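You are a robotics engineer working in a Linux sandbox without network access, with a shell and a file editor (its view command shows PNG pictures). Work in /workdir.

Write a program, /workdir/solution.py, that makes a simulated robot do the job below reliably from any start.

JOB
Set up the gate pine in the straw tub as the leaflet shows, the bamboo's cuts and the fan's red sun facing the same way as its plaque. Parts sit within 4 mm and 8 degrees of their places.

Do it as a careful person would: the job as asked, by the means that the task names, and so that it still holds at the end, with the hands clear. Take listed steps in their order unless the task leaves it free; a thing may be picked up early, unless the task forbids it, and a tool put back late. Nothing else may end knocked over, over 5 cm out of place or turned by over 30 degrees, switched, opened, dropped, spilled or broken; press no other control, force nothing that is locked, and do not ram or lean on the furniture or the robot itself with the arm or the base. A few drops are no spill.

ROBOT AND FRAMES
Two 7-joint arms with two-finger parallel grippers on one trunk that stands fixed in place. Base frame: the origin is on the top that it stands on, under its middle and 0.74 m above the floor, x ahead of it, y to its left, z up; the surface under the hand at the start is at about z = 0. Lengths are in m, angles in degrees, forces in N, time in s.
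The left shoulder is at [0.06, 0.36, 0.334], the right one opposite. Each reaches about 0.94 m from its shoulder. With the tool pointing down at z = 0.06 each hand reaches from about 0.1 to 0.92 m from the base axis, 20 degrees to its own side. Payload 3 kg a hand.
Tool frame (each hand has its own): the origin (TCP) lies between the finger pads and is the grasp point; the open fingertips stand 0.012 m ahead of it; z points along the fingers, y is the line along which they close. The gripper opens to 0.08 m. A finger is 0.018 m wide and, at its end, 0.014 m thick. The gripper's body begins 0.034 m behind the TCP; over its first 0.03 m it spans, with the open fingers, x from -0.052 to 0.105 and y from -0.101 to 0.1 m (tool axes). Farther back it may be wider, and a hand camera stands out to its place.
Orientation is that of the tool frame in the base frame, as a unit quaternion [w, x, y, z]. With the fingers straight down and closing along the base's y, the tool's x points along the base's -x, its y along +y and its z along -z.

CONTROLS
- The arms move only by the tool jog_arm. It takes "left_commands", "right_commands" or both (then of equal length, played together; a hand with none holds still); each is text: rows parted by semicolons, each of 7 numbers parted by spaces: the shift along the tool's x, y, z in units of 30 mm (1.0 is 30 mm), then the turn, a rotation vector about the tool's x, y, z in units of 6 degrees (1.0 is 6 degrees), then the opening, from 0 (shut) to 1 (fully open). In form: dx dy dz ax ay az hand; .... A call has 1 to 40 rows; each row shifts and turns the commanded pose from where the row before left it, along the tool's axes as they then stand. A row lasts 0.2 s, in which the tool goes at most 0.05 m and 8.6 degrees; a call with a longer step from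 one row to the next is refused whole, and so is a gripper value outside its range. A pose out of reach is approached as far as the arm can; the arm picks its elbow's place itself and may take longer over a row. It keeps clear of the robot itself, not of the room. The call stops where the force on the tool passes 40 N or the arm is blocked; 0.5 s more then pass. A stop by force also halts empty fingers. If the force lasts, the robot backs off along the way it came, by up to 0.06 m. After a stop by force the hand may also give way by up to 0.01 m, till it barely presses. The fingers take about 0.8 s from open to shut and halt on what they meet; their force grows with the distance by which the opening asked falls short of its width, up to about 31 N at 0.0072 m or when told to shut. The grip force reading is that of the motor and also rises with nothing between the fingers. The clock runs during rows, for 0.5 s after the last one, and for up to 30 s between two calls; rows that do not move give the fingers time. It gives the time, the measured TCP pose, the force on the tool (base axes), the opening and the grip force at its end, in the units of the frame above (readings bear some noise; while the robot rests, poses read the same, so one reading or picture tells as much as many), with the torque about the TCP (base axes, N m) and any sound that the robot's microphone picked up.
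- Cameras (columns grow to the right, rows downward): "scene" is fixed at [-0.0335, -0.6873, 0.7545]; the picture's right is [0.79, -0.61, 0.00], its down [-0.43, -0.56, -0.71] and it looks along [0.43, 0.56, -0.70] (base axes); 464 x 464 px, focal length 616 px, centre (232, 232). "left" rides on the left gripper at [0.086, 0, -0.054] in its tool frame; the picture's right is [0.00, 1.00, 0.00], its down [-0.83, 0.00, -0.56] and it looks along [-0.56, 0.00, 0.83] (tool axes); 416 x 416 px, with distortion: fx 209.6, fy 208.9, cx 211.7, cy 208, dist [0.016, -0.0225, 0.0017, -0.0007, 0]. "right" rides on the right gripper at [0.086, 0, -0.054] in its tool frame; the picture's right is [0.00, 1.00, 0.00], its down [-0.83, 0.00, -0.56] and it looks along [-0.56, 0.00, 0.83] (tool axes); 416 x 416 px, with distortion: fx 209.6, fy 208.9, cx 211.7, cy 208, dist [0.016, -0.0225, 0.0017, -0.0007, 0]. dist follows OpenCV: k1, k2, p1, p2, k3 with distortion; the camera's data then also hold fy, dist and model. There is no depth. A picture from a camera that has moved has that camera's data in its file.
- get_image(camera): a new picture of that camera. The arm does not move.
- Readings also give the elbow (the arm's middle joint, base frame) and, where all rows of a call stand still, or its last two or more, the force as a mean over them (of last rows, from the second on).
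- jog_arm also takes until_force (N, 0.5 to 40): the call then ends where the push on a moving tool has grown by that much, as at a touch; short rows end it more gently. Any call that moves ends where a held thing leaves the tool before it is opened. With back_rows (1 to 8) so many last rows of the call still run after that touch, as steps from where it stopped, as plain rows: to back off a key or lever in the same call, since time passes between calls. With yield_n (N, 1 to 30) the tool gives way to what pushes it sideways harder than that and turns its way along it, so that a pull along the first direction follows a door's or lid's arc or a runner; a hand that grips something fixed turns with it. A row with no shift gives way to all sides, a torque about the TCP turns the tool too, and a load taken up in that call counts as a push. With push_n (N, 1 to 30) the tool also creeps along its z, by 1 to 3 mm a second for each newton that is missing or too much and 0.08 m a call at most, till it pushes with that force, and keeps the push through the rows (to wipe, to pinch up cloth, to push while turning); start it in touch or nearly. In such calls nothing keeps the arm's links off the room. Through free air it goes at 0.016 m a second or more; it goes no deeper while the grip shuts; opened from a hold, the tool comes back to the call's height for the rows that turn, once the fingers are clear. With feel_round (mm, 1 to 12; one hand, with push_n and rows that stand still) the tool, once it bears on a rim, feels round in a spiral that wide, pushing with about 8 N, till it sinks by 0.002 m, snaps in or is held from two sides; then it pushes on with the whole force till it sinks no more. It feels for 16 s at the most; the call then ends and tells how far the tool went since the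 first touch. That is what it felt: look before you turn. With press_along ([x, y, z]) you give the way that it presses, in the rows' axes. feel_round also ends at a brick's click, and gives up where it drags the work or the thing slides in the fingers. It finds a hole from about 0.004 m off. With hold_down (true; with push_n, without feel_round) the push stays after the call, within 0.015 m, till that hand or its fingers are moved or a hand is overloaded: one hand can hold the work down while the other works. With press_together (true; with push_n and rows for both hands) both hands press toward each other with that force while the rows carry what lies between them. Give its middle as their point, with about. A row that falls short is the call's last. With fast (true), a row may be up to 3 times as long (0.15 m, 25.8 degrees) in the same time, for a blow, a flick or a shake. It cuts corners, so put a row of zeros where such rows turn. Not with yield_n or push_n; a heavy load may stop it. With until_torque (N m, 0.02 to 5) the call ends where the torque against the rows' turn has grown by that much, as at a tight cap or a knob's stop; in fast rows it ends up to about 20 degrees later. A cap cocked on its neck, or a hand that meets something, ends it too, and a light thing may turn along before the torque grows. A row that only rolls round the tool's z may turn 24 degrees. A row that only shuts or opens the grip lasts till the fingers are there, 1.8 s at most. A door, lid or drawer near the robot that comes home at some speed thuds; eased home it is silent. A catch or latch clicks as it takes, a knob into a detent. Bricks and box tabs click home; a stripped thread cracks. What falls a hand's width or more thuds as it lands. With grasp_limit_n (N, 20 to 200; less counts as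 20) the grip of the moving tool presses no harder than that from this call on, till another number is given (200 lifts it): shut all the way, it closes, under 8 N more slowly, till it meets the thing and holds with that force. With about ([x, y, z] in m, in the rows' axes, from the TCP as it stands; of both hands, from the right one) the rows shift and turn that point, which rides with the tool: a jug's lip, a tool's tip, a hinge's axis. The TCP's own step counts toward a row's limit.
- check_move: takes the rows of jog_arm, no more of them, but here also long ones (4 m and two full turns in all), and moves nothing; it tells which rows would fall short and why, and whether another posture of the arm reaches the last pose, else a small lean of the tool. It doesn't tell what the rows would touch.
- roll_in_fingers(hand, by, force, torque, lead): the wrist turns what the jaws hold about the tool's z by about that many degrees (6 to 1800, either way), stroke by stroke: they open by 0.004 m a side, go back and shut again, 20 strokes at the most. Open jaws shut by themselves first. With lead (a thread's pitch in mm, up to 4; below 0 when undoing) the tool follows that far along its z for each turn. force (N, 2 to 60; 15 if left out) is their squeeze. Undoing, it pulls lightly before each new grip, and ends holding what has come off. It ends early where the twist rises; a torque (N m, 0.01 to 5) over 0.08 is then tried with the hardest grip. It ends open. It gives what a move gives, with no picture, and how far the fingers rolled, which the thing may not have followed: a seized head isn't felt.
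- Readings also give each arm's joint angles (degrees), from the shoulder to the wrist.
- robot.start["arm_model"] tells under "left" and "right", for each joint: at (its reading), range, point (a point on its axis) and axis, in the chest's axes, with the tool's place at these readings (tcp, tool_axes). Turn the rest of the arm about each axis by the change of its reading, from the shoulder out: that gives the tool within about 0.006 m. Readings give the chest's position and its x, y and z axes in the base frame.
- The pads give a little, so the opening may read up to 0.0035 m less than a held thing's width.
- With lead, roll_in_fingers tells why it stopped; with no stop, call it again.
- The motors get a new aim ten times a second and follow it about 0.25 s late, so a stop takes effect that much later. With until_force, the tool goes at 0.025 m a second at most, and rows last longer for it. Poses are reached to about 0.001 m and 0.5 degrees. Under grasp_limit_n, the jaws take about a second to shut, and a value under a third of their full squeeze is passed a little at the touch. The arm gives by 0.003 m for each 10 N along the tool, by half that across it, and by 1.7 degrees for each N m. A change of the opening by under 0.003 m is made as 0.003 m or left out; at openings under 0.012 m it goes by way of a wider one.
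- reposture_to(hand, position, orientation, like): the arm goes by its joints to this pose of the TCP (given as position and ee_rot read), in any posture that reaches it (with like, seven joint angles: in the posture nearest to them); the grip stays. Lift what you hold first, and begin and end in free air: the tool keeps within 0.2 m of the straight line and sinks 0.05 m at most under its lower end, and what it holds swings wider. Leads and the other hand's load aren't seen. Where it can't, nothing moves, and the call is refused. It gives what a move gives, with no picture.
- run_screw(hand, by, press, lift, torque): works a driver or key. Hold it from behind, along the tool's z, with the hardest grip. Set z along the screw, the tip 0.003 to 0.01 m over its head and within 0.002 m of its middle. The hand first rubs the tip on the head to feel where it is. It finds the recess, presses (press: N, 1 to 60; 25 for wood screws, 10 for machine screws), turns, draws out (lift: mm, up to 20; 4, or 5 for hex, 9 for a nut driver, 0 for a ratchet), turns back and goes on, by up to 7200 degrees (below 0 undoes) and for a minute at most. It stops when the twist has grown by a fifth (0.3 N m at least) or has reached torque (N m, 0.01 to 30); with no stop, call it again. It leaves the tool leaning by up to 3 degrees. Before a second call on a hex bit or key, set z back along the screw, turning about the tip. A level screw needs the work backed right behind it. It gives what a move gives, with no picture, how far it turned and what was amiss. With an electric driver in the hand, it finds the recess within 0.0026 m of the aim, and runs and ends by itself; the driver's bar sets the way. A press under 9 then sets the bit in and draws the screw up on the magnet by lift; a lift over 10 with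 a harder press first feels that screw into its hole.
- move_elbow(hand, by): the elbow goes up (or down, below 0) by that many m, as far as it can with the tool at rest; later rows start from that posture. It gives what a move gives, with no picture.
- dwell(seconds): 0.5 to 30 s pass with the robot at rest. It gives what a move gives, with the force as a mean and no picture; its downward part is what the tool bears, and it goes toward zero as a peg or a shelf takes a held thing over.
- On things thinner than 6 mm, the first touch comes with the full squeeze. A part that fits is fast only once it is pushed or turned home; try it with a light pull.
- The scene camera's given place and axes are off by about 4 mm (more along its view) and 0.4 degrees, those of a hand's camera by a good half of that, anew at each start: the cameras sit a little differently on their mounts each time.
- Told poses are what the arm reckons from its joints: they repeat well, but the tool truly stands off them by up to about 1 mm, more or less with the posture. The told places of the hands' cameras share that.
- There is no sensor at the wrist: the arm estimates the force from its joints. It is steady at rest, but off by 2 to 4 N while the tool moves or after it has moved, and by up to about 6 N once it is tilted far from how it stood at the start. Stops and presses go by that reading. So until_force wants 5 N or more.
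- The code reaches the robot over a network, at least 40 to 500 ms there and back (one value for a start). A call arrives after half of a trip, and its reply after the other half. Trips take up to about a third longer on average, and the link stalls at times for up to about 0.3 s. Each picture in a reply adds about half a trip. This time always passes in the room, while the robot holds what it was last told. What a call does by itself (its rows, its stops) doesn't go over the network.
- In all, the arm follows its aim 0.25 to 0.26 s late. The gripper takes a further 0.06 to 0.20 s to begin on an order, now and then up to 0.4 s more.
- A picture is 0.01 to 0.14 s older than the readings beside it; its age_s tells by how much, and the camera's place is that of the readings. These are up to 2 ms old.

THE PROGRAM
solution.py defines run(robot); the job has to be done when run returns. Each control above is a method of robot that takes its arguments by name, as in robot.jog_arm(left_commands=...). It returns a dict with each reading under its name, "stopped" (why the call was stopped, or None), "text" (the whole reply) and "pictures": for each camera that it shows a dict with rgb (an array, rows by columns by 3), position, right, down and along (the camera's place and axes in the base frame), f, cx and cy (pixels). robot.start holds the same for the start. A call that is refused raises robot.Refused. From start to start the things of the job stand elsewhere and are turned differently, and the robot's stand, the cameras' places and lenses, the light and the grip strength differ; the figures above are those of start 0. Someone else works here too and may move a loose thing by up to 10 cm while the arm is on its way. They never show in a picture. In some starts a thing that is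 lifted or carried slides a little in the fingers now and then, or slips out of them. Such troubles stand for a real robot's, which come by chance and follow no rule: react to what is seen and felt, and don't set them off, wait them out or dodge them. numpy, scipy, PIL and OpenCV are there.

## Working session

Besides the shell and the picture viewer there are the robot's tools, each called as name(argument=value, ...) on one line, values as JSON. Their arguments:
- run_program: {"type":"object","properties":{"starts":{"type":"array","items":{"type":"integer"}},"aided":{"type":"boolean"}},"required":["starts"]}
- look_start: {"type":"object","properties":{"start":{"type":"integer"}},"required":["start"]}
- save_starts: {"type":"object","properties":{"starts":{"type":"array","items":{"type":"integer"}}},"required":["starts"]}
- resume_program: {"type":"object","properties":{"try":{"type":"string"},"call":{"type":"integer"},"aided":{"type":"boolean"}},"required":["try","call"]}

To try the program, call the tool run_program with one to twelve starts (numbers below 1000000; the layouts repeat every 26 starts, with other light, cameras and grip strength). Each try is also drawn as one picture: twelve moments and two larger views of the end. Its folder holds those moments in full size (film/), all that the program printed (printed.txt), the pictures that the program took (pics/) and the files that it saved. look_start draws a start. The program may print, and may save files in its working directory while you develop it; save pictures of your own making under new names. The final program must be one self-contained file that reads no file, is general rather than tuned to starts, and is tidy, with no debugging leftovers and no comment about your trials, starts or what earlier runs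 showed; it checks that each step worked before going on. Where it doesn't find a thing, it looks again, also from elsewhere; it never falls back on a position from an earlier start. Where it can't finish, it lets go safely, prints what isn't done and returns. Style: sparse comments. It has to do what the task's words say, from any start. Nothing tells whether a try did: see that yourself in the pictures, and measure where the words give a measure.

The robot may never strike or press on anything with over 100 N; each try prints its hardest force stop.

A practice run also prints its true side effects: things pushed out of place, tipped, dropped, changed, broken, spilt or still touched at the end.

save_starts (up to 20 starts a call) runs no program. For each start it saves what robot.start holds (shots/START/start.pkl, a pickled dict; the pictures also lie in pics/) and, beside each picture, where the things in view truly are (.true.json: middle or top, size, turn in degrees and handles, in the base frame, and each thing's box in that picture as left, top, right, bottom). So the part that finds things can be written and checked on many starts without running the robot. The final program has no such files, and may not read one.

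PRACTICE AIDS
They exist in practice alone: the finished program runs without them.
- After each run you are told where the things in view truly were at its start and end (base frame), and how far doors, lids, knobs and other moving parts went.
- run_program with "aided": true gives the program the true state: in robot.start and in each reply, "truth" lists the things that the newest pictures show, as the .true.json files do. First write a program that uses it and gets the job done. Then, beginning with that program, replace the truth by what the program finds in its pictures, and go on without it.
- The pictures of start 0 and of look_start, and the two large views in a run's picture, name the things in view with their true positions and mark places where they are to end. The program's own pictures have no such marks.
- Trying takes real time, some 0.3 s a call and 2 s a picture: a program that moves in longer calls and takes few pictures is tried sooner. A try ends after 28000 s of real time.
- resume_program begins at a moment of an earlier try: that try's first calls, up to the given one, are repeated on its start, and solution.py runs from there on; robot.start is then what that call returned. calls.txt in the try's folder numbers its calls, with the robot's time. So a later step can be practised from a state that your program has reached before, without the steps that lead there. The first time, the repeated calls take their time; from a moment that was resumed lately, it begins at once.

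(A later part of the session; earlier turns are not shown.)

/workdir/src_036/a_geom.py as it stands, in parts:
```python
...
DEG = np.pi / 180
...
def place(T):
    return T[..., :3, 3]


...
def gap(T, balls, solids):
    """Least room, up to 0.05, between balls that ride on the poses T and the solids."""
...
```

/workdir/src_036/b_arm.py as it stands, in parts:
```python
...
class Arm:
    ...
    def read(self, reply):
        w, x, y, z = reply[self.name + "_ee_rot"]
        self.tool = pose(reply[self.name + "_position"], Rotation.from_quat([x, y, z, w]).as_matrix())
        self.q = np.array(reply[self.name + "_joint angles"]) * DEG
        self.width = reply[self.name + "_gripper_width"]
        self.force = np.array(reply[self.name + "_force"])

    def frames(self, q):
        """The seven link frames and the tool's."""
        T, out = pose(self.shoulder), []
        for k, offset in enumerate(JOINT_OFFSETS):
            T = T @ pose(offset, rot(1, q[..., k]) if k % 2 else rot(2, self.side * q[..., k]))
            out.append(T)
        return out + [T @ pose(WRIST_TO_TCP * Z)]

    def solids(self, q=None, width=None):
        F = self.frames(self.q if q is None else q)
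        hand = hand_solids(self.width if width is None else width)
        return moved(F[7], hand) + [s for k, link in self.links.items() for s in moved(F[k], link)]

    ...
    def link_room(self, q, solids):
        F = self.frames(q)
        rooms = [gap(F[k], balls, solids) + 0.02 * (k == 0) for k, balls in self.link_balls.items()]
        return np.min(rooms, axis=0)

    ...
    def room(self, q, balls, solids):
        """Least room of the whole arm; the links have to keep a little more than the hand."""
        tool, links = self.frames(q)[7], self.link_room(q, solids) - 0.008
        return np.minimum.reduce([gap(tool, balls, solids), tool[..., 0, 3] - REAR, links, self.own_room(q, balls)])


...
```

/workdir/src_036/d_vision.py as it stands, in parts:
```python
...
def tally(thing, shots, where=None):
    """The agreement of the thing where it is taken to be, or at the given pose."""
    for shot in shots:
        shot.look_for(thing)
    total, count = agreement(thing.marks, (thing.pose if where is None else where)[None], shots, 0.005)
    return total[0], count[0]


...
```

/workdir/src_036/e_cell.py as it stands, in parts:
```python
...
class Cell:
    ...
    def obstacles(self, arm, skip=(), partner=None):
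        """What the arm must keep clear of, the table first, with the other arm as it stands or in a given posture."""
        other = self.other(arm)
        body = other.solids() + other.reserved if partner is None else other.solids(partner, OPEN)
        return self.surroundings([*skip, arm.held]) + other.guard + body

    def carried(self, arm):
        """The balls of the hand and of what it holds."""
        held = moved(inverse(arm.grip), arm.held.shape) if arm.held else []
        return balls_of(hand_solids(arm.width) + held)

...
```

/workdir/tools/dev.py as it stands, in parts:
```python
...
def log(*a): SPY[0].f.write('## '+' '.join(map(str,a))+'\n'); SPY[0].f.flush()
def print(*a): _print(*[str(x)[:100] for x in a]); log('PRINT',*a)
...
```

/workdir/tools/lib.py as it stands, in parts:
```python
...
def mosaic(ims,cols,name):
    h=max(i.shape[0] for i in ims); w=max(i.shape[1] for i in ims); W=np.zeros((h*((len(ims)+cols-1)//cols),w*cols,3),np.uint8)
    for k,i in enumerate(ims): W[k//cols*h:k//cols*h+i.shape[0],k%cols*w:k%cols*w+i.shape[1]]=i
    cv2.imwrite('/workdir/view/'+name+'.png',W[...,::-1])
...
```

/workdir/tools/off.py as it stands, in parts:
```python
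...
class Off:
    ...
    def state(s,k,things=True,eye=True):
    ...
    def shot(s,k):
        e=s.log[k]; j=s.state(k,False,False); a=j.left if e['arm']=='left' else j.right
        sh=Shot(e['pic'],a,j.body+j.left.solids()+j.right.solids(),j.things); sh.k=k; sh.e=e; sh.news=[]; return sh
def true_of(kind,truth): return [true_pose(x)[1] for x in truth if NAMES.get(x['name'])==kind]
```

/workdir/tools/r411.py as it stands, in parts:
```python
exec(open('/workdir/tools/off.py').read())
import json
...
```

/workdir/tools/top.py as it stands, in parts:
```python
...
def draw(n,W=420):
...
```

```bash
cd /workdir; f=runs/037_start407/spy.txt; n=$(grep -n "^## ===== berry" $f | head -1 | cut -d: -f1); tail -n +$((n+14)) $f | grep -v "^## MOVED" | head -48 | cut -c1-215
cat > /tmp/t.py <<'E'
exec(open('/workdir/tools/off.py').read())
o=Off('037_start407'); ims=[]
for k in (125,126,127,128,129,130,134,135,136,137,138,139):
    j=o.state(k); s=o.shot(k); T=true_of('tub',o.log[k]['truth'])[0]
    im=draw(s,[(j.tub,j.tub.pose,(255,0,0))],scale=1); cv2.putText(im,str(k),(5,20),0,.6,(255,255,0),2); ims.append(im)
    print(k,o.log[k]['tag'],np.round(tally(j.tub,[s])),np.round(tally(j.tub,[s],T)))
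mosaic(ims,4,'t407')
E
python3 /tmp/t.py
```

```text
539 jog_arm {'right_commands': '2 rows'} t=1339.0 p=[0.2623, -0.1336, 0.0995] q=[-48, 28, 61, 158, -136, -5, 87] w=0.0801 F=[1.2, 1.1, 0.2]  
540 get_image {'camera': 'right'} shot 124
## fit berry [123, 124] ok q [0.86, 0.83] sd [0.7, 0.47, 0.46] 0.0 e[-0.8, -1.8, 0.6] t-0.0 y0.0 tub 
## plan_pick berry berry left price 6.7 at [3.0, 0.0, 43.0] lean 60 w10 cpu 14
541 jog_arm {'right_commands': '2 rows'} t=1356.1 p=[0.2624, -0.134, 0.1196] q=[-52, 23, 67, 159, -134, -10, 88] w=0.0801 F=[1.0, 1.0, -2.2]  
542 reposture_to {'hand': 'right', 'like': [-49, 12, 44, 158, -116, -22, 82]} t=1357.8 p=[0.3425, -0.2147, 0.131] q=[-45, 11, 40, 158, -114, -23, 80] w=0.0801 F=[-0.8, 1.7, -1.7]  
543 reposture_to {'hand': 'right', 'like': [-25, -22, 22, 142, -58, 39, 41]} t=1360.3 p=[0.5619, -0.4404, 0.3949] q=[-24, -22, 22, 142, -58, 39, 41] w=0.0801 F=[-1.5, -1.4, 1.3]  
544 reposture_to {'hand': 'right', 'like': [0, -55, 0, 125, 0, 100, 0]} t=1362.8 p=[0.3032, -0.3603, 0.6032] q=[0, -55, 0, 125, 0, 100, 0] w=0.0801 F=[1.3, -0.2, 0.3]  
545 jog_arm {'left_commands': '2 rows'} t=1364.4 p=[0.304, 0.3601, 0.6028] q=[0, -55, 0, 125, 0, 100, 0] w=0.0244 F=[-1.8, 1.2, -0.4]  
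546 reposture_to {'hand': 'left', 'like': [10, -28, 27, 125, -28, 85, -87]} t=1368.6 p=[0.4335, 0.1832, 0.4949] q=[11, -27, 26, 125, -29, 85, -87] w=0.0244 F=[-0.1, 0.6, -0.3]  
547 reposture_to {'hand': 'left', 'like': [20, 0, 54, 125, -57, 70, -174]} t=1371.5 p=[0.3397, -0.0973, 0.3351] q=[24, 0, 49, 125, -57, 70, -174] w=0.0244 F=[-1.7, 1.1, 1.7]  
548 reposture_to {'hand': 'left', 'like': [32, 28, 43, 132, -77, 52, -192]} t=1373.2 p=[0.2433, -0.1098, 0.0852] q=[33, 28, 43, 132, -76, 52, -193] w=0.0244 F=[0.2, -0.2, 1.6]  
549 jog_arm {'left_commands': '2 rows'} t=1374.2 p=[0.227, -0.1083, 0.0753] q=[34, 29, 43, 132, -77, 53, -190] w=0.0244 F=[-2.0, 0.0, 1.9]  
550 get_image {'camera': 'left'} shot 125
551 jog_arm {'left_commands': '16 rows', 'until_force': 12} t=1378.7 p=[0.2603, -0.1051, 0.0209] q=[36, 37, 36, 128, -86, 52, -187] w=0.0244 F=[-2.9, -0.1, 1.1]  
552 jog_arm {'left_commands': '2 rows'} t=1380.1 p=[0.2603, -0.1051, 0.021] q=[36, 37, 36, 128, -86, 52, -187] w=0.0088 F=[-3.2, -0.2, 0.8]  
553 jog_arm {'left_commands': '10 rows'} t=1382.9 p=[0.2614, -0.1054, 0.0904] q=[31, 26, 42, 132, -76, 51, -195] w=0.0088 F=[-0.7, 0.3, 1.1]  
554 get_image {'camera': 'right'} shot 126
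## plan_place left price 4.1 at [-2.0, -1.0, 43.0] lean 60 w10 
## insert
555 jog_arm {'left_commands': '2 rows'} t=1384.9 p=[0.2451, -0.1063, 0.1161] q=[31, 22, 45, 134, -71, 51, -197] w=0.0088 F=[0.6, 0.7, -0.7]  
556 reposture_to {'hand': 'left', 'like': [24, 34, 58, 126, -80, 94, -28]} t=1390.2 p=[0.3073, -0.0733, 0.1625] q=[26, 32, 56, 126, -79, 93, -28] w=0.0088 F=[-2.0, 0.4, 0.7]  
557 jog_arm {'left_commands': '-0.1880 0.2804 -0.0334 0.0495 -0.0302 -0.0295 0.0000'} t=1391.1 p=[0.3077, -0.0824, 0.1576] q=[28, 34, 55, 124, -79, 94, -28] w=0.0088 F=[-0.1, 2.7, 1.0]  
558 get_image {'camera': 'left'} shot 127
559 reposture_to {'hand': 'right', 'like': [19, -45, -6, 124, 11, 100, 30]} t=1394.8 p=[0.3366, -0.2674, 0.5666] q=[19, -45, -6, 124, 11, 100, 30] w=0.0801 F=[-0.7, 0.0, -0.8]  
560 reposture_to {'hand': 'right', 'like': [65, 22, -48, 116, 38, 105, 81]} t=1397.5 p=[0.4102, -0.1116, 0.2393] q=[63, 21, -45, 116, 37, 104, 82] w=0.0801 F=[-1.1, -0.9, -2.3]  
561 get_image {'camera': 'right'} shot 128
562 reposture_to {'hand': 'right', 'like': [31, 9, -11, 123, 33, 93, -87]} t=1403.4 p=[0.4032, -0.1107, 0.2501] q=[29, 9, -9, 123, 33, 93, -87] w=0.0801 F=[-0.7, 1.1, -3.4]  
563 get_image {'camera': 'right'} shot 129
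## fit berry [128, 129, 127] ok q [0.67, 0.68, 0.62] sd [0.57, 0.52, 0.46] 0.0 e[-0.4, -1.1, 0.1] t0.6 y0.0 tub 
## gauge 2.3
## plan_place left price 3.3 at [-3.0, -0.0, 45.0] lean 60 w10 again
564 jog_arm {'left_commands': '7 rows', 'until_force': 10} t=1409.0 p=[0.3212, -0.0699, 0.14] q=[27, 35, 53, 126, -82, 92, -26] w=0.0088 F=[-1.2, 0.5, 3.5]  stopped in row 7 (left hand): the force on the tool change
## PRINT the left arm did not get through: stopped in row 7 (left hand): the force on the tool changed by as much as was asked; the commanded pose now lies on the row's line, as far along as the tool got
565 reposture_to {'hand': 'right', 'like': [0, -55, 0, 125, 0, 100, 0]} t=1412.0 p=[0.3036, -0.3604, 0.603] q=[0, -55, 0, 125, 0, 100, 0] w=0.0801 F=[0.2, 0.4, 0.2]  
566 get_image {'camera': 'right'} shot 130
## plan_place left price 5.2 at [-2.0, -2.0, 45.0] lean 60 w10 
## insert
567 jog_arm {'left_commands': '3 rows'} t=1414.6 p=[0.2844, -0.07, 0.1571] q=[28, 32, 56, 127, -77, 93, -26] w=0.0088 F=[-2.2, 0.0, 1.4]  
568 reposture_to {'hand': 'left', 'like': [29, 27, 50, 131, -74, 72, -111]} t=1418.5 p=[0.2669, -0.0868, 0.1261] q=[30, 27, 49, 131, -73, 71, -111] w=0.0088 F=[-1.0, 0.9, 0.8]  
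569 reposture_to {'hand': 'left', 'like': [31, 22, 45, 134, -71, 51, -197]} t=1421.4 p=[0.2456, -0.107, 0.1166] q=[31, 22, 45, 134, -71, 51, -197] w=0.0088 F=[-1.9, -1.2, 2.4]  
570 reposture_to {'hand': 'left', 'like': [24, 0, 49, 125, -57, 70, -174]} t=1423.0 p=[0.3398, -0.0963, 0.3351] q=[28, 0, 45, 125, -57, 70, -174] w=0.0088 F=[-1.2, -0.6, 0.6]  
571 reposture_to {'hand': 'left', 'like': [22, 38, 63, 98, -62, 103, -11]} t=1427.7 p=[0.3498, -0.1434, 0.2758] q=[24, 36, 60, 98, -60, 101, -13] w=0.009 F=[-0.8, -0.5, 1.5]  
572 reposture_to {'hand': 'left', 'like': [24, 56, 64, 99, -70, 122, -14]} t=1429.0 p=[0.3346, -0.0826, 0.1734] q=[26, 53, 60, 99, -67, 119, -15] w=0.009 F=[-1.7, 0.9, 0.2]  
573 jog_arm {'left_commands': '3 rows'} t=1430.3 p=[0.3075, -0.0822, 0.1595] q=[28, 53, 60, 101, -65, 119, -11] w=0.009 F=[0.1, -0.3, 0.0]  
574 get_image {'camera': 'left'} shot 131
575 reposture_to {'hand': 'right', 'like': [19, -45, -6, 124, 11, 100, 30]} t=1433.3 p=[0.3366, -0.2671, 0.5671] q=[19, -44, -6, 124, 11, 100, 31] w=0.0801 F=[-0.1, -0.2, -0.1]  
576 reposture_to {'hand': 'right', 'like': [3, 15, 19, 119, 26, 95, 55]} t=1435.9 p=[0.4074, -0.1116, 0.2372] q=[5, 15, 17, 119, 27, 95, 55] w=0.0801 F=[-0.9, -0.9, -1.4]  
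125 install/fetch/confirm [1. 3.] [0. 3.]
126 install/carry_on [38. 63.] [38. 66.]
127 install/carry_on/insert/gauge [ 1. 11.] [ 7. 13.]
128 install/carry_on/insert/gauge [ 4. 33.] [ 8. 30.]
129 install/carry_on/insert/gauge [ 3. 42.] [20. 60.]
130 install/carry_on [ 3. 34.] [2. 8.]
134 install/carry_on/insert/confirm [ 2. 33.] [10. 35.]
135 install/carry_on [ 1. 21.] [1. 7.]
136 install/carry_on/overview [12. 41.] [29. 67.]
137 install/carry_on/overview [ 4. 48.] [33. 61.]
138 install/carry_on/overview [0. 0.] [0. 0.]
139 install/carry_on/overview [ 7. 40.] [22. 47.]
```

View /workdir/view/t407.png

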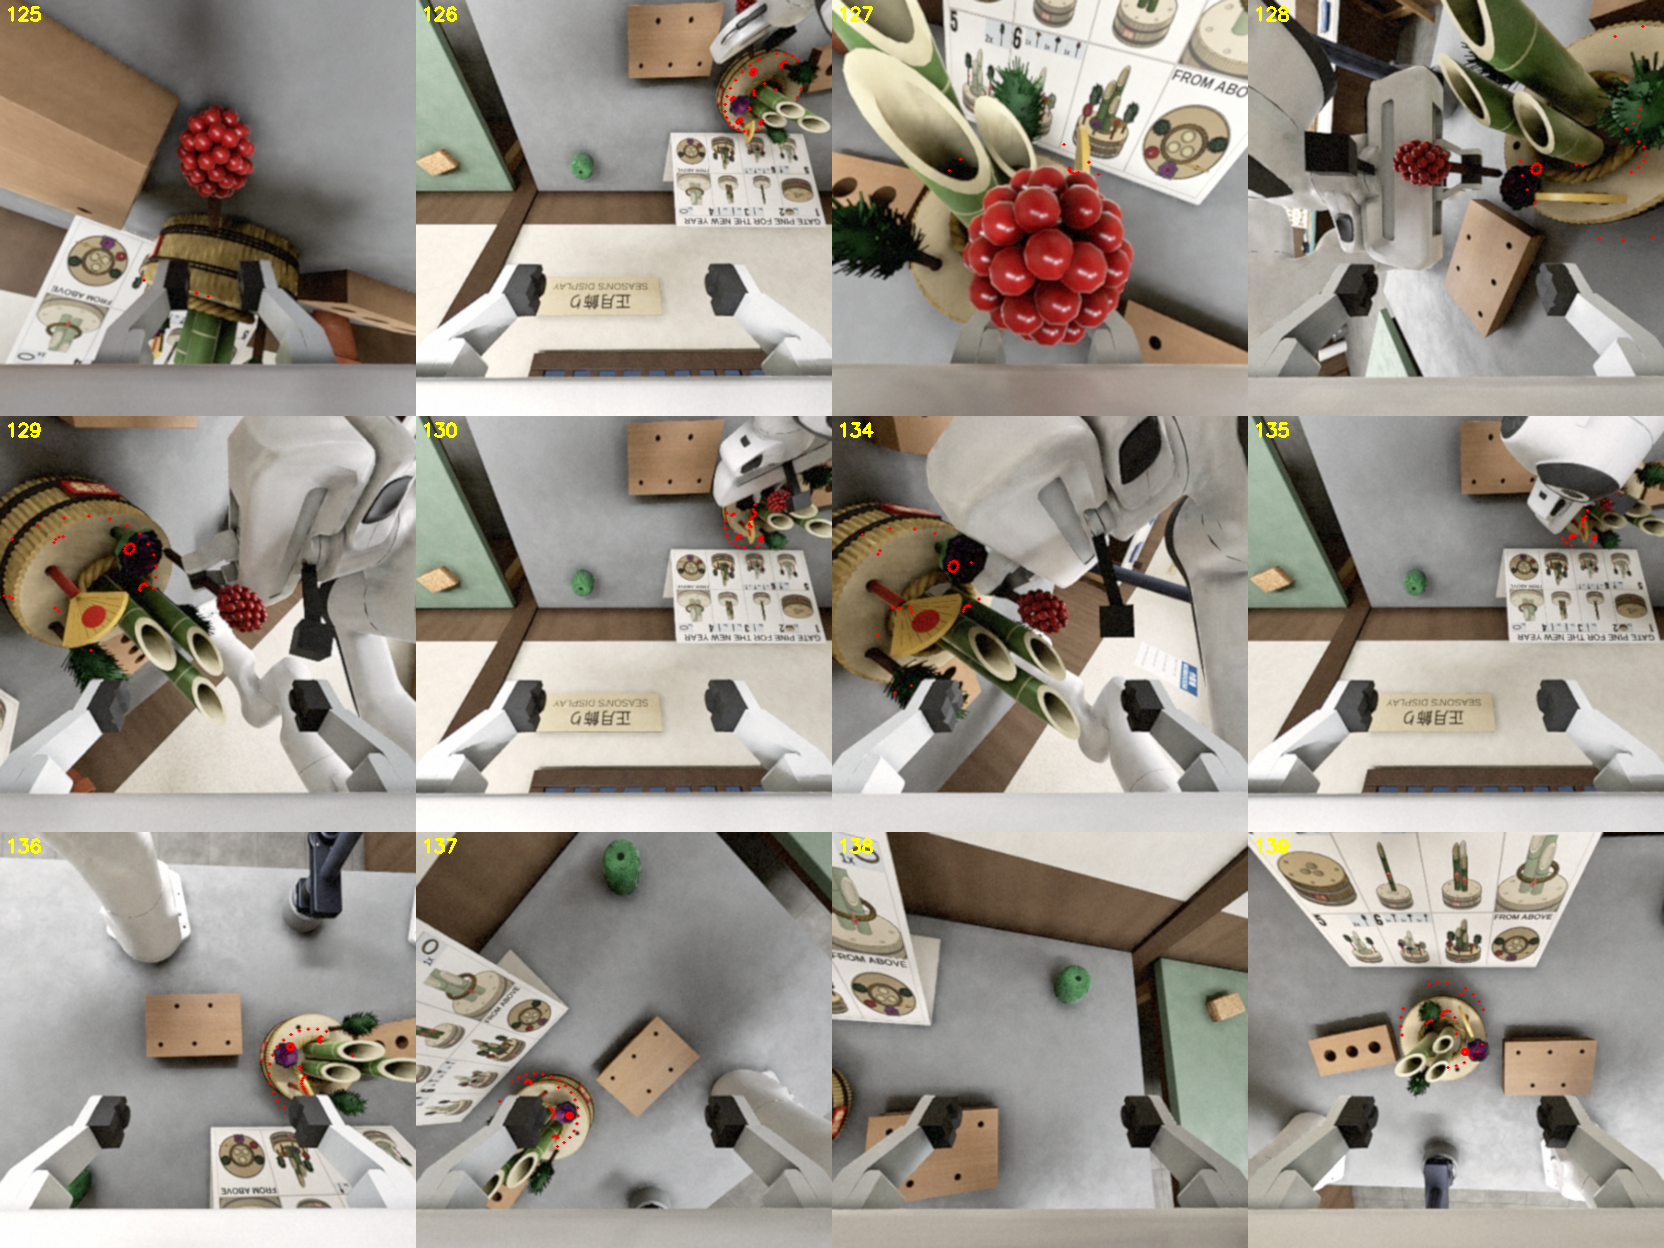

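```bash
cd /workdir; sed -n 140,263p src/b_arm.py; cat > /tmp/t.py <<'E'
exec(open('/workdir/tools/off.py').read())
o=Off('037_start407'); j=o.state(126); a=j.left
q0=np.array([31,22,45,134,-71,51,-197])*DEG
for q1 in ([24,34,58,126,-80,94,-28],[26,32,56,126,-79,93,-28]):
    q=q0+np.linspace(0,1,21)[:,None]*(np.array(q1)*DEG-q0)
    print((a.room(q,j.carried(a),j.obstacles(a))*1000).round())
    T=a.frames(q)[7]
    for t in j.things:
        if t is not a.held and t.pose is not None:
            r=np.minimum(gap(T,j.carried(a),t.solids()),a.link_room(q,t.solids()))
            if r.min()<.045: print(t.kind,(r*1000).round())
print(place(T)[::4].round(3))
E
python3 /tmp/t.py
cat > /tmp/d.py <<'E'
import glob,re,numpy as np
R=[]
for f in glob.glob('/workdir/runs/03[2367]*/spy.txt'):
    last={};t0=None;prev=''
    for l in open(f):
        m=re.match(r"(\d+) (\w+) \{'(?:hand': ')?(left|right).* t=([\d.]+) p=\[(.*?)\] q=\[(.*?)\]",l)
        if m:
            h=m[3];q=np.array(eval(m[6]));t=float(m[4])
            if m[2]=='reposture_to' and h in last and prev=='reposture_to'+h:
                R.append((abs(q-last[h]).max(),t-t0,abs(q-last[h]).argmax(),f[-20:-8],m[1]))
            last[h]=q;t0=t;prev=m[2]+h
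        elif not l.startswith('-'): prev=''
A=np.array([r[:3] for r in R]); 
for lo in range(0,180,20):
    s=A[(A[:,0]>=lo)&(A[:,0]<lo+20)]; print(lo,len(s),np.percentile(s[:,1]-s[:,0]/43,[5,50,90,99,100]).round(1))
E
python3 /tmp/d.py
```

```text
        upright = (q[..., 1] + 85 * DEG) / (25 * DEG)
        return np.clip(np.minimum.reduce([least / 0.1, self.slack(q) / (20 * DEG), upright]), 0, 1)

    def price(self, q):
        """Awkward postures cost more, and so do those like the ones in which something failed."""
        price = 0.3 * joint_distance(q, REST) + 3 * (1 - self.ease(q))
        T = self.frames(q)[7]
        for bad in self.failed:
            B = self.frames(bad)[7]
            apart = length(place(T) - place(B)) / 0.08 + length(axes(T) - axes(B)).sum(-1) / 1.5
            price += 3 * np.maximum(1 - joint_distance(q, bad) / 0.6, 0) + 3 * np.maximum(1 - apart, 0)
        return price

    @contextmanager
    def trying(self, q):
        """Remembers the posture if what is done with it fails."""
        try:
            yield
        except Trouble:
            self.failed.append(q)
            raise

    def link_room(self, q, solids):
        F = self.frames(q)
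        rooms = [gap(F[k], balls, solids) + 0.02 * (k == 0) for k, balls in self.link_balls.items()]
        return np.min(rooms, axis=0)

    def own_room(self, q, balls):
        """Room between what rides on the tool and the arm's own links."""
        F = self.frames(q)
        rooms = [gap(F[7], balls, self.base)] + [gap(F[k], self.link_balls[k], self.base) for k in (4, 5)]
        rooms += [gap(inverse(F[k]) @ F[7], balls, self.links[k]) for k in (0, 2, 3)]
        rooms += [gap(inverse(F[0]) @ F[k], self.link_balls[k], self.links[0]) for k in (4, 5)]
        front = balls[balls[:, 2] > -0.1]
        rooms.append(gap(inverse(F[4]) @ F[7], front, self.links[4]) + 0.01)
        return np.min(rooms, axis=0)

    def room(self, q, balls, solids):
        """Least room of the whole arm; the links have to keep a little more than the hand."""
        tool, links = self.frames(q)[7], self.link_room(q, solids) - 0.008
        return np.minimum.reduce([gap(tool, balls, solids), tool[..., 0, 3] - REAR, links, self.own_room(q, balls)])


def joint_distance(a, b):
    return length((a - b) * JOINT_WEIGHTS)


def joint_path(arm, start, goal, balls, solids, margin):
    """Corners of a clear path in joint space, or None."""
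    ends = np.array([start, goal])
    tight = arm.room(ends, balls, solids) - 0.002

    def free_share(a, b):
        t = np.linspace(0, 1, int(joint_distance(a, b) / 0.03) + 2)
        q = a + t[:, None] * (b - a)
        need = np.minimum(margin, (tight + 0.04 * joint_distance(q[:, None], ends)).min(1))
        blocked = np.flatnonzero(arm.room(q, balls, solids) < need)
        return t[max(blocked[0] - 2, 0)] if len(blocked) else 1.0

    def grow(tree, target):
        nodes, parents = tree
        near = int(np.argmin(joint_distance(np.array(nodes), target)))
        share = free_share(nodes[near], target)
        if share > 0:
            nodes.append(nodes[near] + share * (target - nodes[near]))
            parents.append(near)
        return share

    def creep(nodes, parents, n=400):
        """Spreads a tree by small steps of the tool, most of all where it is still thin."""
        known = np.array(nodes)
        T = arm.frames(known)[7]
        cells = np.round(np.c_[place(T) / 0.03, T[:, :3, 2] * 3])
        _, cell, crowd = np.unique(cells, axis=0, return_inverse=True, return_counts=True)
        weight = crowd[cell.ravel()] ** -2.0
        pick = RNG.choice(len(nodes), n, p=weight / weight.sum())
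        steps = RNG.normal(size=(n, 6)) * np.repeat([0.012, 0.08], 3) * RNG.uniform(0.3, 1.5, (n, 1))
        q = arm.follow(known[pick] + RNG.normal(size=(n, 7)) * 0.04, [nudged(T[pick], 0 * Z, steps)])[0][0]
        room = arm.room(np.array([q, (q + known[pick]) / 2]), balls, solids).min(0)
        good = (room > min(margin, tight[0])) & (arm.slack(q) > 3 * DEG) & (joint_distance(q, known[pick]) < 0.3)
        nodes += list(q[good])
        parents += list(pick[good])

    def branch(tree):
        out, k = [], len(tree[0]) - 1
        while k >= 0:
            out.append(tree[0][k])
            k = tree[1][k]
        return out

    def targets():
        """Postures to grow towards, and for which tree: first those the arm came by, then ever wilder ones.
        In the end the arm is taken to be in a pocket."""
        yield from itertools.product(arm.trail[:-7:-1], (0, 1))
        for spread, count in ((0.2, 24), (0.3, 24), (0.4, 40), (0.6, 60), (1.0, 80)):
            q = RNG.dirichlet([1, 1, 1], 1000) @ np.array([start, goal, REST]) + RNG.normal(size=(1000, 7)) * spread
            x, y, z = place(arm.frames(q)[7]).T
            q = q[(arm.ease(q) > 0.7) & ((x > 0.15) & (abs(y) < 0.6) & (z < 0.7) | (spread == 1))]
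            q = q[arm.room(q, balls, solids) > margin + 0.005]
            detour = joint_distance(q[:, None], ends).sum(1)
            yield from zip(q[np.argsort(detour)][:2 * count:2], itertools.cycle((0, 1)))
            for side in (0, 1) * 2:
                q = RNG.choice(trees[side][0], 300) + RNG.normal(size=(300, 7)) * 0.25
                q = q[(arm.ease(q) > 0.5) & (arm.room(q, balls, solids) > margin)]
                yield from zip(q[np.argsort(joint_distance(q, REST))[:16:2]], itertools.repeat(side))
        for _ in range(40 * (tight[0] < 0.035)):
            creep(*trees[0])
            yield from zip(REST + RNG.normal(size=(3, 7)) * [[0], [0.3], [0.5]], itertools.repeat(0))

    if free_share(start, goal) == 1:
        return [goal]
    trees = ([start], [-1]), ([goal], [-1])
    for target, side in targets():
        one, other = trees[side], trees[1 - side]
        if grow(one, target) > 0 and grow(other, one[0][-1]) == 1:
            path = branch(trees[0])[::-1] + branch(trees[1])[1:]
            out, k = [], 0
            while k < len(path) - 1:
                k = next((j for j in range(len(path) - 1, k + 1, -1) if free_share(path[k], path[j]) == 1), k + 1)
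                out.append(path[k])
            return out
    return None


[42. 42. 40. 39. 37. 36. 35. 35. 34. 33. 32. 32. 31. 30. 30. 31. 31. 32.
 30. 28. 26.]
tub [45. 42. 40. 39. 37. 36. 35. 35. 34. 33. 32. 32. 31. 30. 30. 31. 31. 33.
 35. 39. 43.]
sprig stand [50. 50. 50. 50. 50. 50. 50. 50. 50. 49. 44. 45. 44. 46. 50. 50. 50. 50.
 50. 50. 50.]
medium pole [50. 50. 50. 50. 50. 50. 50. 50. 50. 46. 45. 43. 43. 46. 50. 50. 48. 45.
 43. 38. 34.]
pine [50. 50. 50. 50. 50. 50. 49. 47. 46. 46. 41. 35. 32. 32. 33. 34. 35. 35.
 34. 31. 29.]
[42. 42. 41. 40. 39. 38. 37. 37. 36. 36. 35. 35. 34. 34. 34. 35. 33. 31.
 29. 27. 25.]
tub [45. 43. 41. 40. 39. 38. 37. 37. 36. 36. 35. 35. 34. 34. 34. 35. 36. 38.
 40. 44. 48.]
medium pole [50. 50. 50. 50. 50. 50. 50. 50. 50. 46. 45. 43. 43. 47. 50. 50. 48. 45.
 43. 39. 35.]
pine [50. 50. 50. 50. 50. 50. 48. 47. 45. 45. 43. 38. 35. 35. 36. 37. 38. 36.
 35. 32. 30.]
[[ 0.241 -0.108  0.116]
 [ 0.255 -0.101  0.119]
 [ 0.27  -0.094  0.126]
 [ 0.284 -0.088  0.137]
 [ 0.297 -0.082  0.151]
 [ 0.31  -0.076  0.168]]
0 537 [0.8 0.9 1.2 1.8 3.4]
20 1750 [ 0.8  1.   1.3  2.  18.5]
40 2031 [ 0.8  1.   1.4  2.1 10.3]
60 1338 [0.8 1.  1.4 2.1 7.1]
80 1488 [0.8 0.9 1.3 1.7 5.8]
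100 425 [0.8 0.9 1.3 2.  3.5]
120 185 [0.8 0.9 1.1 2.3 3. ]
140 173 [0.8 0.9 1.3 3.1 3.2]
160 44 [0.7 0.9 1.  1.5 1.7]
```

```bash
cd /workdir; wc -l src/*; grep -n "def find" -A75 src/e_look*; grep -n "def riders" -A50 src/e_look*
```

```text
   214 src/a_geom.py
   263 src/b_arm.py
    81 src/c_things.py
   515 src/d_vision.py
   177 src/e_cell.py
   367 src/e_look.py
   425 src/f_grasp.py
   258 src/g_job.py
  2300 total
169:    def find(self, thing, shots):
170-        if thing.kind == "corner":
171-            grid = product(np.arange(0.6, 1.0, 0.01), np.arange(0.5, 1.0, 0.01), [0])
172-            fits = [anneal(thing, shots, pose(grid), 0.006)]
173-        else:
174-            known = [t for t in self.things if not t.lost and t.kind != "corner" and t not in self.riders(thing)]
175-            fits = [seek(thing, shots, [s for t in known for s in t.solids()]) for _ in range(1 if thing.loose else 2)]
176-        if self.sockets(thing):
177-            standing, score = seek_standing(thing, shots, np.array(self.sockets(thing)))
178-            fits.append((standing, score if thing.round else 2 * score))
179-        was, thing.pose = thing.pose, max(fits, key=lambda fit: fit[1])[0]
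180-        if thing.pose is not None:
181-            adjust([thing], shots)
182-            little_seen = not thing.loose and tally(thing, shots)[0] < 0.4 * len(thing.marks.centre)
183-            thing.lost = little_seen or self.mistaken(thing) or quality(thing, shots) < (0.3 if thing.loose else 0.42)
184-            if thing.kind == "ring":
185-                flat = abs(thing.pose[2, 2]) > 0.96 and thing.pose[2, 3] < 0.02
186-                upright = thing.pose @ pose(R=rot(0, np.pi * (thing.pose[2, 2] < 0)))
187-                thing.pose = pose(place(upright) * [1, 1, 0]) if flat else upright
188-            if thing.loose:
189-                thing.settle(0.014 * (thing.pose[2, 2] < 0.9))
190-        found, thing.pose = thing.pose, was
191-        if not thing.lost:
192-            self.shift(thing, found)
193-        return not thing.lost
194-
195-    def look_over(self, scatter, arms=(), doubtful=()):
196-        """Seeks all that is lost, and those of the doubtful things that do not show where they are taken to be."""
197-        shots = self.overview(scatter)
198-        for thing in doubtful:
199-            thing.lost = thing.lost or quality(thing, shots, if_hidden=1) < CLEAR
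200-        fixtures = [t for t in self.things if t.lost and not t.loose and self.find(t, shots)]
201-        if fixtures and arms:
202-            adjust(fixtures, shots, arms=arms)
203-        for part in self.things:
204-            if part.lost and part.loose:
205-                self.find(part, shots)
206-
207-    def search(self, wanted, arms=()):
208-        """Looks over the table, from new places each time, until the wanted things are found."""
209-        for scatter in (0, 0.05, 0.08, 0.08):
210-            if any(thing.lost for thing in wanted):
211-                self.look_over(scatter, arms)
212-        for thing in wanted:
213-            if thing.lost:
214-                raise Trouble(f"the {thing.kind} is not to be found")
215-
216-    def resurvey(self):
217-        sure = [self.tub, *self.riders(self.tub), self.left.held, self.right.held]
218-        with suppress(Trouble):
219-            self.look_over(0.05, doubtful=[t for t in self.things if t not in sure])
220-
221-    def sort_poles(self, shots):
222-        """Tells the poles in the stand apart by their heights."""
223-        stand, poles = self.the("pole stand"), [self.the(kind) for kind in POLES]
224-        for pole in poles:
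225-            pole.lost = True
226-        adjust([stand], shots)
227-        feet = apply(stand.pose, POLE_STAND_HOLES)
228-        fits = [[seek_standing(pole, shots, foot[None]) for foot in feet] for pole in poles]
229-        order = max(itertools.permutations(range(3)), key=lambda ks: sum(row[k][1] for row, k in zip(fits, ks)))
230-        for pole, row, k in zip(poles, fits, order):
231-            pole.pose, pole.lost = row[k][0], False
232-
233-    def calibrate(self):
234-        """Learns from the holes of the tub how the cameras sit on the hands."""
235-        for _ in range(4):
236-            self.search([self.tub])
237-            shots = []
238-            for arm in self.arms:
239-                own = []
240-                with suppress(Blocked):
241-                    for _ in range(3):
242-                        own.append(self.look_at(self.tub, [arm], own))
243-                shots += own
244-                self.rest(arm)
78:    def riders(self, base):
79-        """The parts that stand in, or lie on, a tub or stand."""
80-        if base.loose or base.pose is None:
81-            return []
82-        parts = [t for t in self.things if t.loose and not t.lost and not self.holder(t)]
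83-        below = (np.maximum(place(t.pose) - 0.012 * Z, [-9, -9, 0.01]) for t in parts)
84-        return [t for t, point in zip(parts, below) if distance(point, base.solids(), 0.01) < 0]
85-
86-    def shift(self, thing, to):
87-        for rider in self.riders(thing):
88-            rider.pose = to @ inverse(thing.pose) @ rider.pose
89-        thing.pose = to
90-
91-    def review(self, shot):
92-        """Follows the things that someone has pushed aside, and gives them."""
93-        news, fixed = [], [rider for base in self.things for rider in self.riders(base)]
94-        for thing in self.things:
95-            if thing.lost or thing.kind == "corner" or thing in fixed or self.holder(thing):
96-                continue
97-            was = quality(thing, [shot], if_hidden=1)
98-            if was < 0.45:
99-                found = seek_slid(thing, shot)
100-                gain = np.diff(agreement(thing.marks, np.array([thing.pose, found]), [shot], 0.005)[0])[0]
101-                better = gain > 20 and quality(thing, [shot], found) > max(0.5, was + 0.2)
102-                if better and departure(thing, found, thing.pose) > 0.008:
103-                    self.shift(thing, found)
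104-                    news.append(thing)
105-        return news
106-
107-    def snap(self, arm):
108-        picture = self.robot.get_image(camera=arm.name)["pictures"][arm.name]
109-        if arm.gain is None:
110-            arm.gain = grey_gain(picture["rgb"])
111-        shot = Shot(picture, arm, self.body + self.left.solids() + self.right.solids(), self.things)
112-        shot.news = self.review(shot)
113-        return shot
114-
115-    def look_at(self, thing, arms, before):
116-        """One more close picture of the thing, by the arm that is better placed."""
117-        for _ in range(4):
118-            q, _, arm = min(((*self.view(arm, thing, before), arm) for arm in arms), key=lambda v: v[1])
119-            if q is None:
120-                break
121-            with suppress(Blocked):
122-                self.travel(arm, q)
123-                return self.snap(arm)
124-        raise Blocked(f"no view of the {thing.kind}")
125-
126-    def overview(self, scatter):
127-        """Pictures of the whole table from above."""
128-        shots, rolls = [], np.arange(-45, 46, 15)
```

```bash
cd /workdir; grep -n "def hop\b\|def hop(\|def hops\|def travel" src/e_cell*; sed -n '/def hop(/,/def [a-z_]*(self.*travel_end/p' src/e_cell* | head -150; cat tools/off.py; cat tools/mk.sh
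```

```text
84:    def hop(self, arm, q, splits=3):
99:    def hops(self, arm, start, goal):
136:    def travel(self, arm, goal):
    def hop(self, arm, q, splits=3):
        T = arm.frames(q)[7]
        x, y, z, w = Rotation.from_matrix(axes(T)).as_quat().tolist()
        try:
            reply = self.robot.reposture_to(hand=arm.name, position=place(T).tolist(),
                                            orientation=[w, x, y, z], like=(q / DEG).tolist())
        except self.robot.Refused as refusal:
            if not splits:
                raise Blocked(f"the {arm.name} arm refused a move: {refusal}")
            self.hop(arm, (arm.q + q) / 2, splits - 1)
            return self.hop(arm, q, splits - 1)
        stopped = self.note(reply)
        if stopped or length(place(arm.tool) - place(T)) > 0.01:
            raise Bump(f"the {arm.name} arm was stopped on its way: {stopped}")

    def hops(self, arm, start, goal):
        """Splits a joint move until the tool stays near the straight line in each piece."""
        t = np.linspace(0, 1, 15)[:, None]
        p = place(arm.frames(start + t * (goal - start))[7])
        stray, sink = length(p - (p[0] + t * (p[-1] - p[0]))).max(), min(p[0, 2], p[-1, 2]) - p[:, 2].min()
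        if stray < 0.12 and sink < 0.025 and abs(goal - start).max() < 170 * DEG:
            return [goal]
        middle = (start + goal) / 2
        return self.hops(arm, start, middle) + self.hops(arm, middle, goal)

    def straight_out(self, arm, q, balls, solids):
        """A short straight move from the posture to where there is more room: its tool pose and posture."""
        T, room = arm.frames(q)[7], arm.room(q[None], balls, solids)[0]
        if room > 0.04:
            return None, q
        ways = unit(np.array([Z, -T[:3, 2], Z - T[:3, 2], 0.5 * Z + X, 0.5 * Z - X, 0.5 * Z + Y, 0.5 * Z - Y]))
        tools = shifted(T, np.arange(0.01, 0.101, 0.01)[:, None, None] * ways)
        path, good = arm.follow(np.tile(q, (len(ways), 1)), tools, each=True)
        rooms = np.where(good, arm.room(path, balls, solids), -1)
        clear = np.minimum.accumulate(rooms) > room - 0.002
        gain = np.where(clear, np.minimum(rooms, 0.042) - 0.05 * length(place(tools) - place(T)), -1)
        best = np.unravel_index(gain.argmax(), gain.shape)
        return (tools[best], path[best]) if gain[best] > room + 0.004 else (None, q)

    def follow_path(self, arm, goal, balls, solids):
        """Whether the arm got to the posture by a clear path; it halts if it takes another posture than planned."""
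        path = joint_path(arm, arm.q, goal, balls, solids, 0.03) or joint_path(arm, arm.q, goal, balls, solids, 0.014)
        if path is None:
            raise Blocked(f"no clear way for the {arm.name} arm")
        corners = [q for a, b in zip([arm.q] + path, path) for q in self.hops(arm, a, b)]
        for q in corners:
            arm.trail.append(arm.q)
            self.hop(arm, q)
            if q is not corners[-1] and joint_distance(arm.q, q) > 0.2:
                return False
        return True

    def travel(self, arm, goal):
        """To a posture: straight out of any narrow place, by the joints through free air, and straight in."""
        if joint_distance(arm.q, goal) < 0.01:
            return
        balls, solids = self.carried(arm), self.obstacles(arm)
        out = self.straight_out(arm, arm.q, balls, solids)[0]
        into, end = self.straight_out(arm, goal, balls, solids)
        if out is not None:
            self.jog(arm, [out])
        with arm.trying(goal):
            if not any(self.follow_path(arm, end, balls, solids) for _ in range(4)):
                raise Blocked(f"the {arm.name} arm keeps leaving its path")
        if into is not None:
            self.glide(arm, [arm.frames(goal)[7]])

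    def rest(self, *arms):
        for arm in arms:
            if joint_distance(arm.q, REST) > 0.15:
                try:
                    self.travel(arm, REST)
                except Blocked:
                    self.travel(self.other(arm), REST)
                    self.travel(arm, REST)
            if not arm.held and arm.opening < 1:
                self.set_fingers(arm, OPEN)

    def nearest_posture(self, arm, tools, cost=0.0, margin=0.03, like=None):
        """Of the postures with room to spare at these tool poses, the one that is cheapest to go to, and its price."""
        solids, balls = self.obstacles(arm), self.carried(arm)
        keep = np.flatnonzero(gap(tools, balls, solids) > margin)
        q, index = arm.postures(tools[keep], (14 if len(keep) > 20 else 5) * DEG)
        price = np.broadcast_to(cost, len(tools))[keep[index]] + arm.price(q)
        price += 0.7 * joint_distance(q, arm.q if like is None else like)
        order = np.argsort(price)
        for k in range(0, min(len(order), 3000), 150):
            some = order[k:k + 150]
            good = np.flatnonzero(arm.room(q[some], balls, solids) > margin * 0.8)
            if len(good):
                return q[some[good[0]]], price[some[good[0]]]
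        return None, np.inf


# exec it: offline replay helpers for runs logged by dev.py
exec(open('/workdir/tools/lib.py').read())
for _f in('e_cell','e_look','f_grasp','g_job'): exec(compile(open(f'/workdir/src/{_f}.py').read(),_f,'exec'))
class Off:
    def __init__(s,run):
        s.dir=glob.glob(f'/workdir/runs/*{run}')[-1]; s.d=load(s.dir+'/data.pkl'); s.start=s.d['start']; s.log=s.d['log']; s.job=Job(s)
        for a in s.job.arms: a.gain=grey_gain(next(e for e in s.log if e['arm']==a.name)['pic']['rgb'])
    def state(s,k,things=True,eye=True):
        e=s.log[k]; j=s.job
        for a in j.arms:
            a.q,a.tool,a.width=e['q'][a.name],e['tool'][a.name],e['width'][a.name]
            if eye: a.eye=e['eye'][a.name]
            if things: a.held=None
        if things:
            for t,x in zip(j.things,e['things']):
                t.pose,t.lost=x[1],x[2]; t.hole=x[4] if len(x)>4 else None
                for a in j.arms:
                    if a.name in x[3]: a.held,a.grip,a.span=t,inverse(t.pose)@a.tool,a.width+PADS
            if not j.tub.lost: j.unseen=[]
        return j
    def shot(s,k):
        e=s.log[k]; j=s.state(k,False,False); a=j.left if e['arm']=='left' else j.right
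        sh=Shot(e['pic'],a,j.body+j.left.solids()+j.right.solids(),j.things); sh.k=k; sh.e=e; sh.news=[]; return sh
def true_of(kind,truth): return [true_pose(x)[1] for x in truth if NAMES.get(x['name'])==kind]
#!/bin/bash
# mk.sh        -> solution.py with dev logging;  mk.sh final -> clean;  mk.sh FILE -> dev plus FILE
cd /workdir; cat src/a_geom.py src/b_arm.py src/c_things.py src/d_vision.py src/e_cell.py src/e_look.py src/f_grasp.py src/g_job.py > solution.py
[ "$1" = final ] || cat tools/truth.py tools/dev.py $1 >> solution.py
python3 -c "import ast;ast.parse(open('/workdir/solution.py').read())"
```

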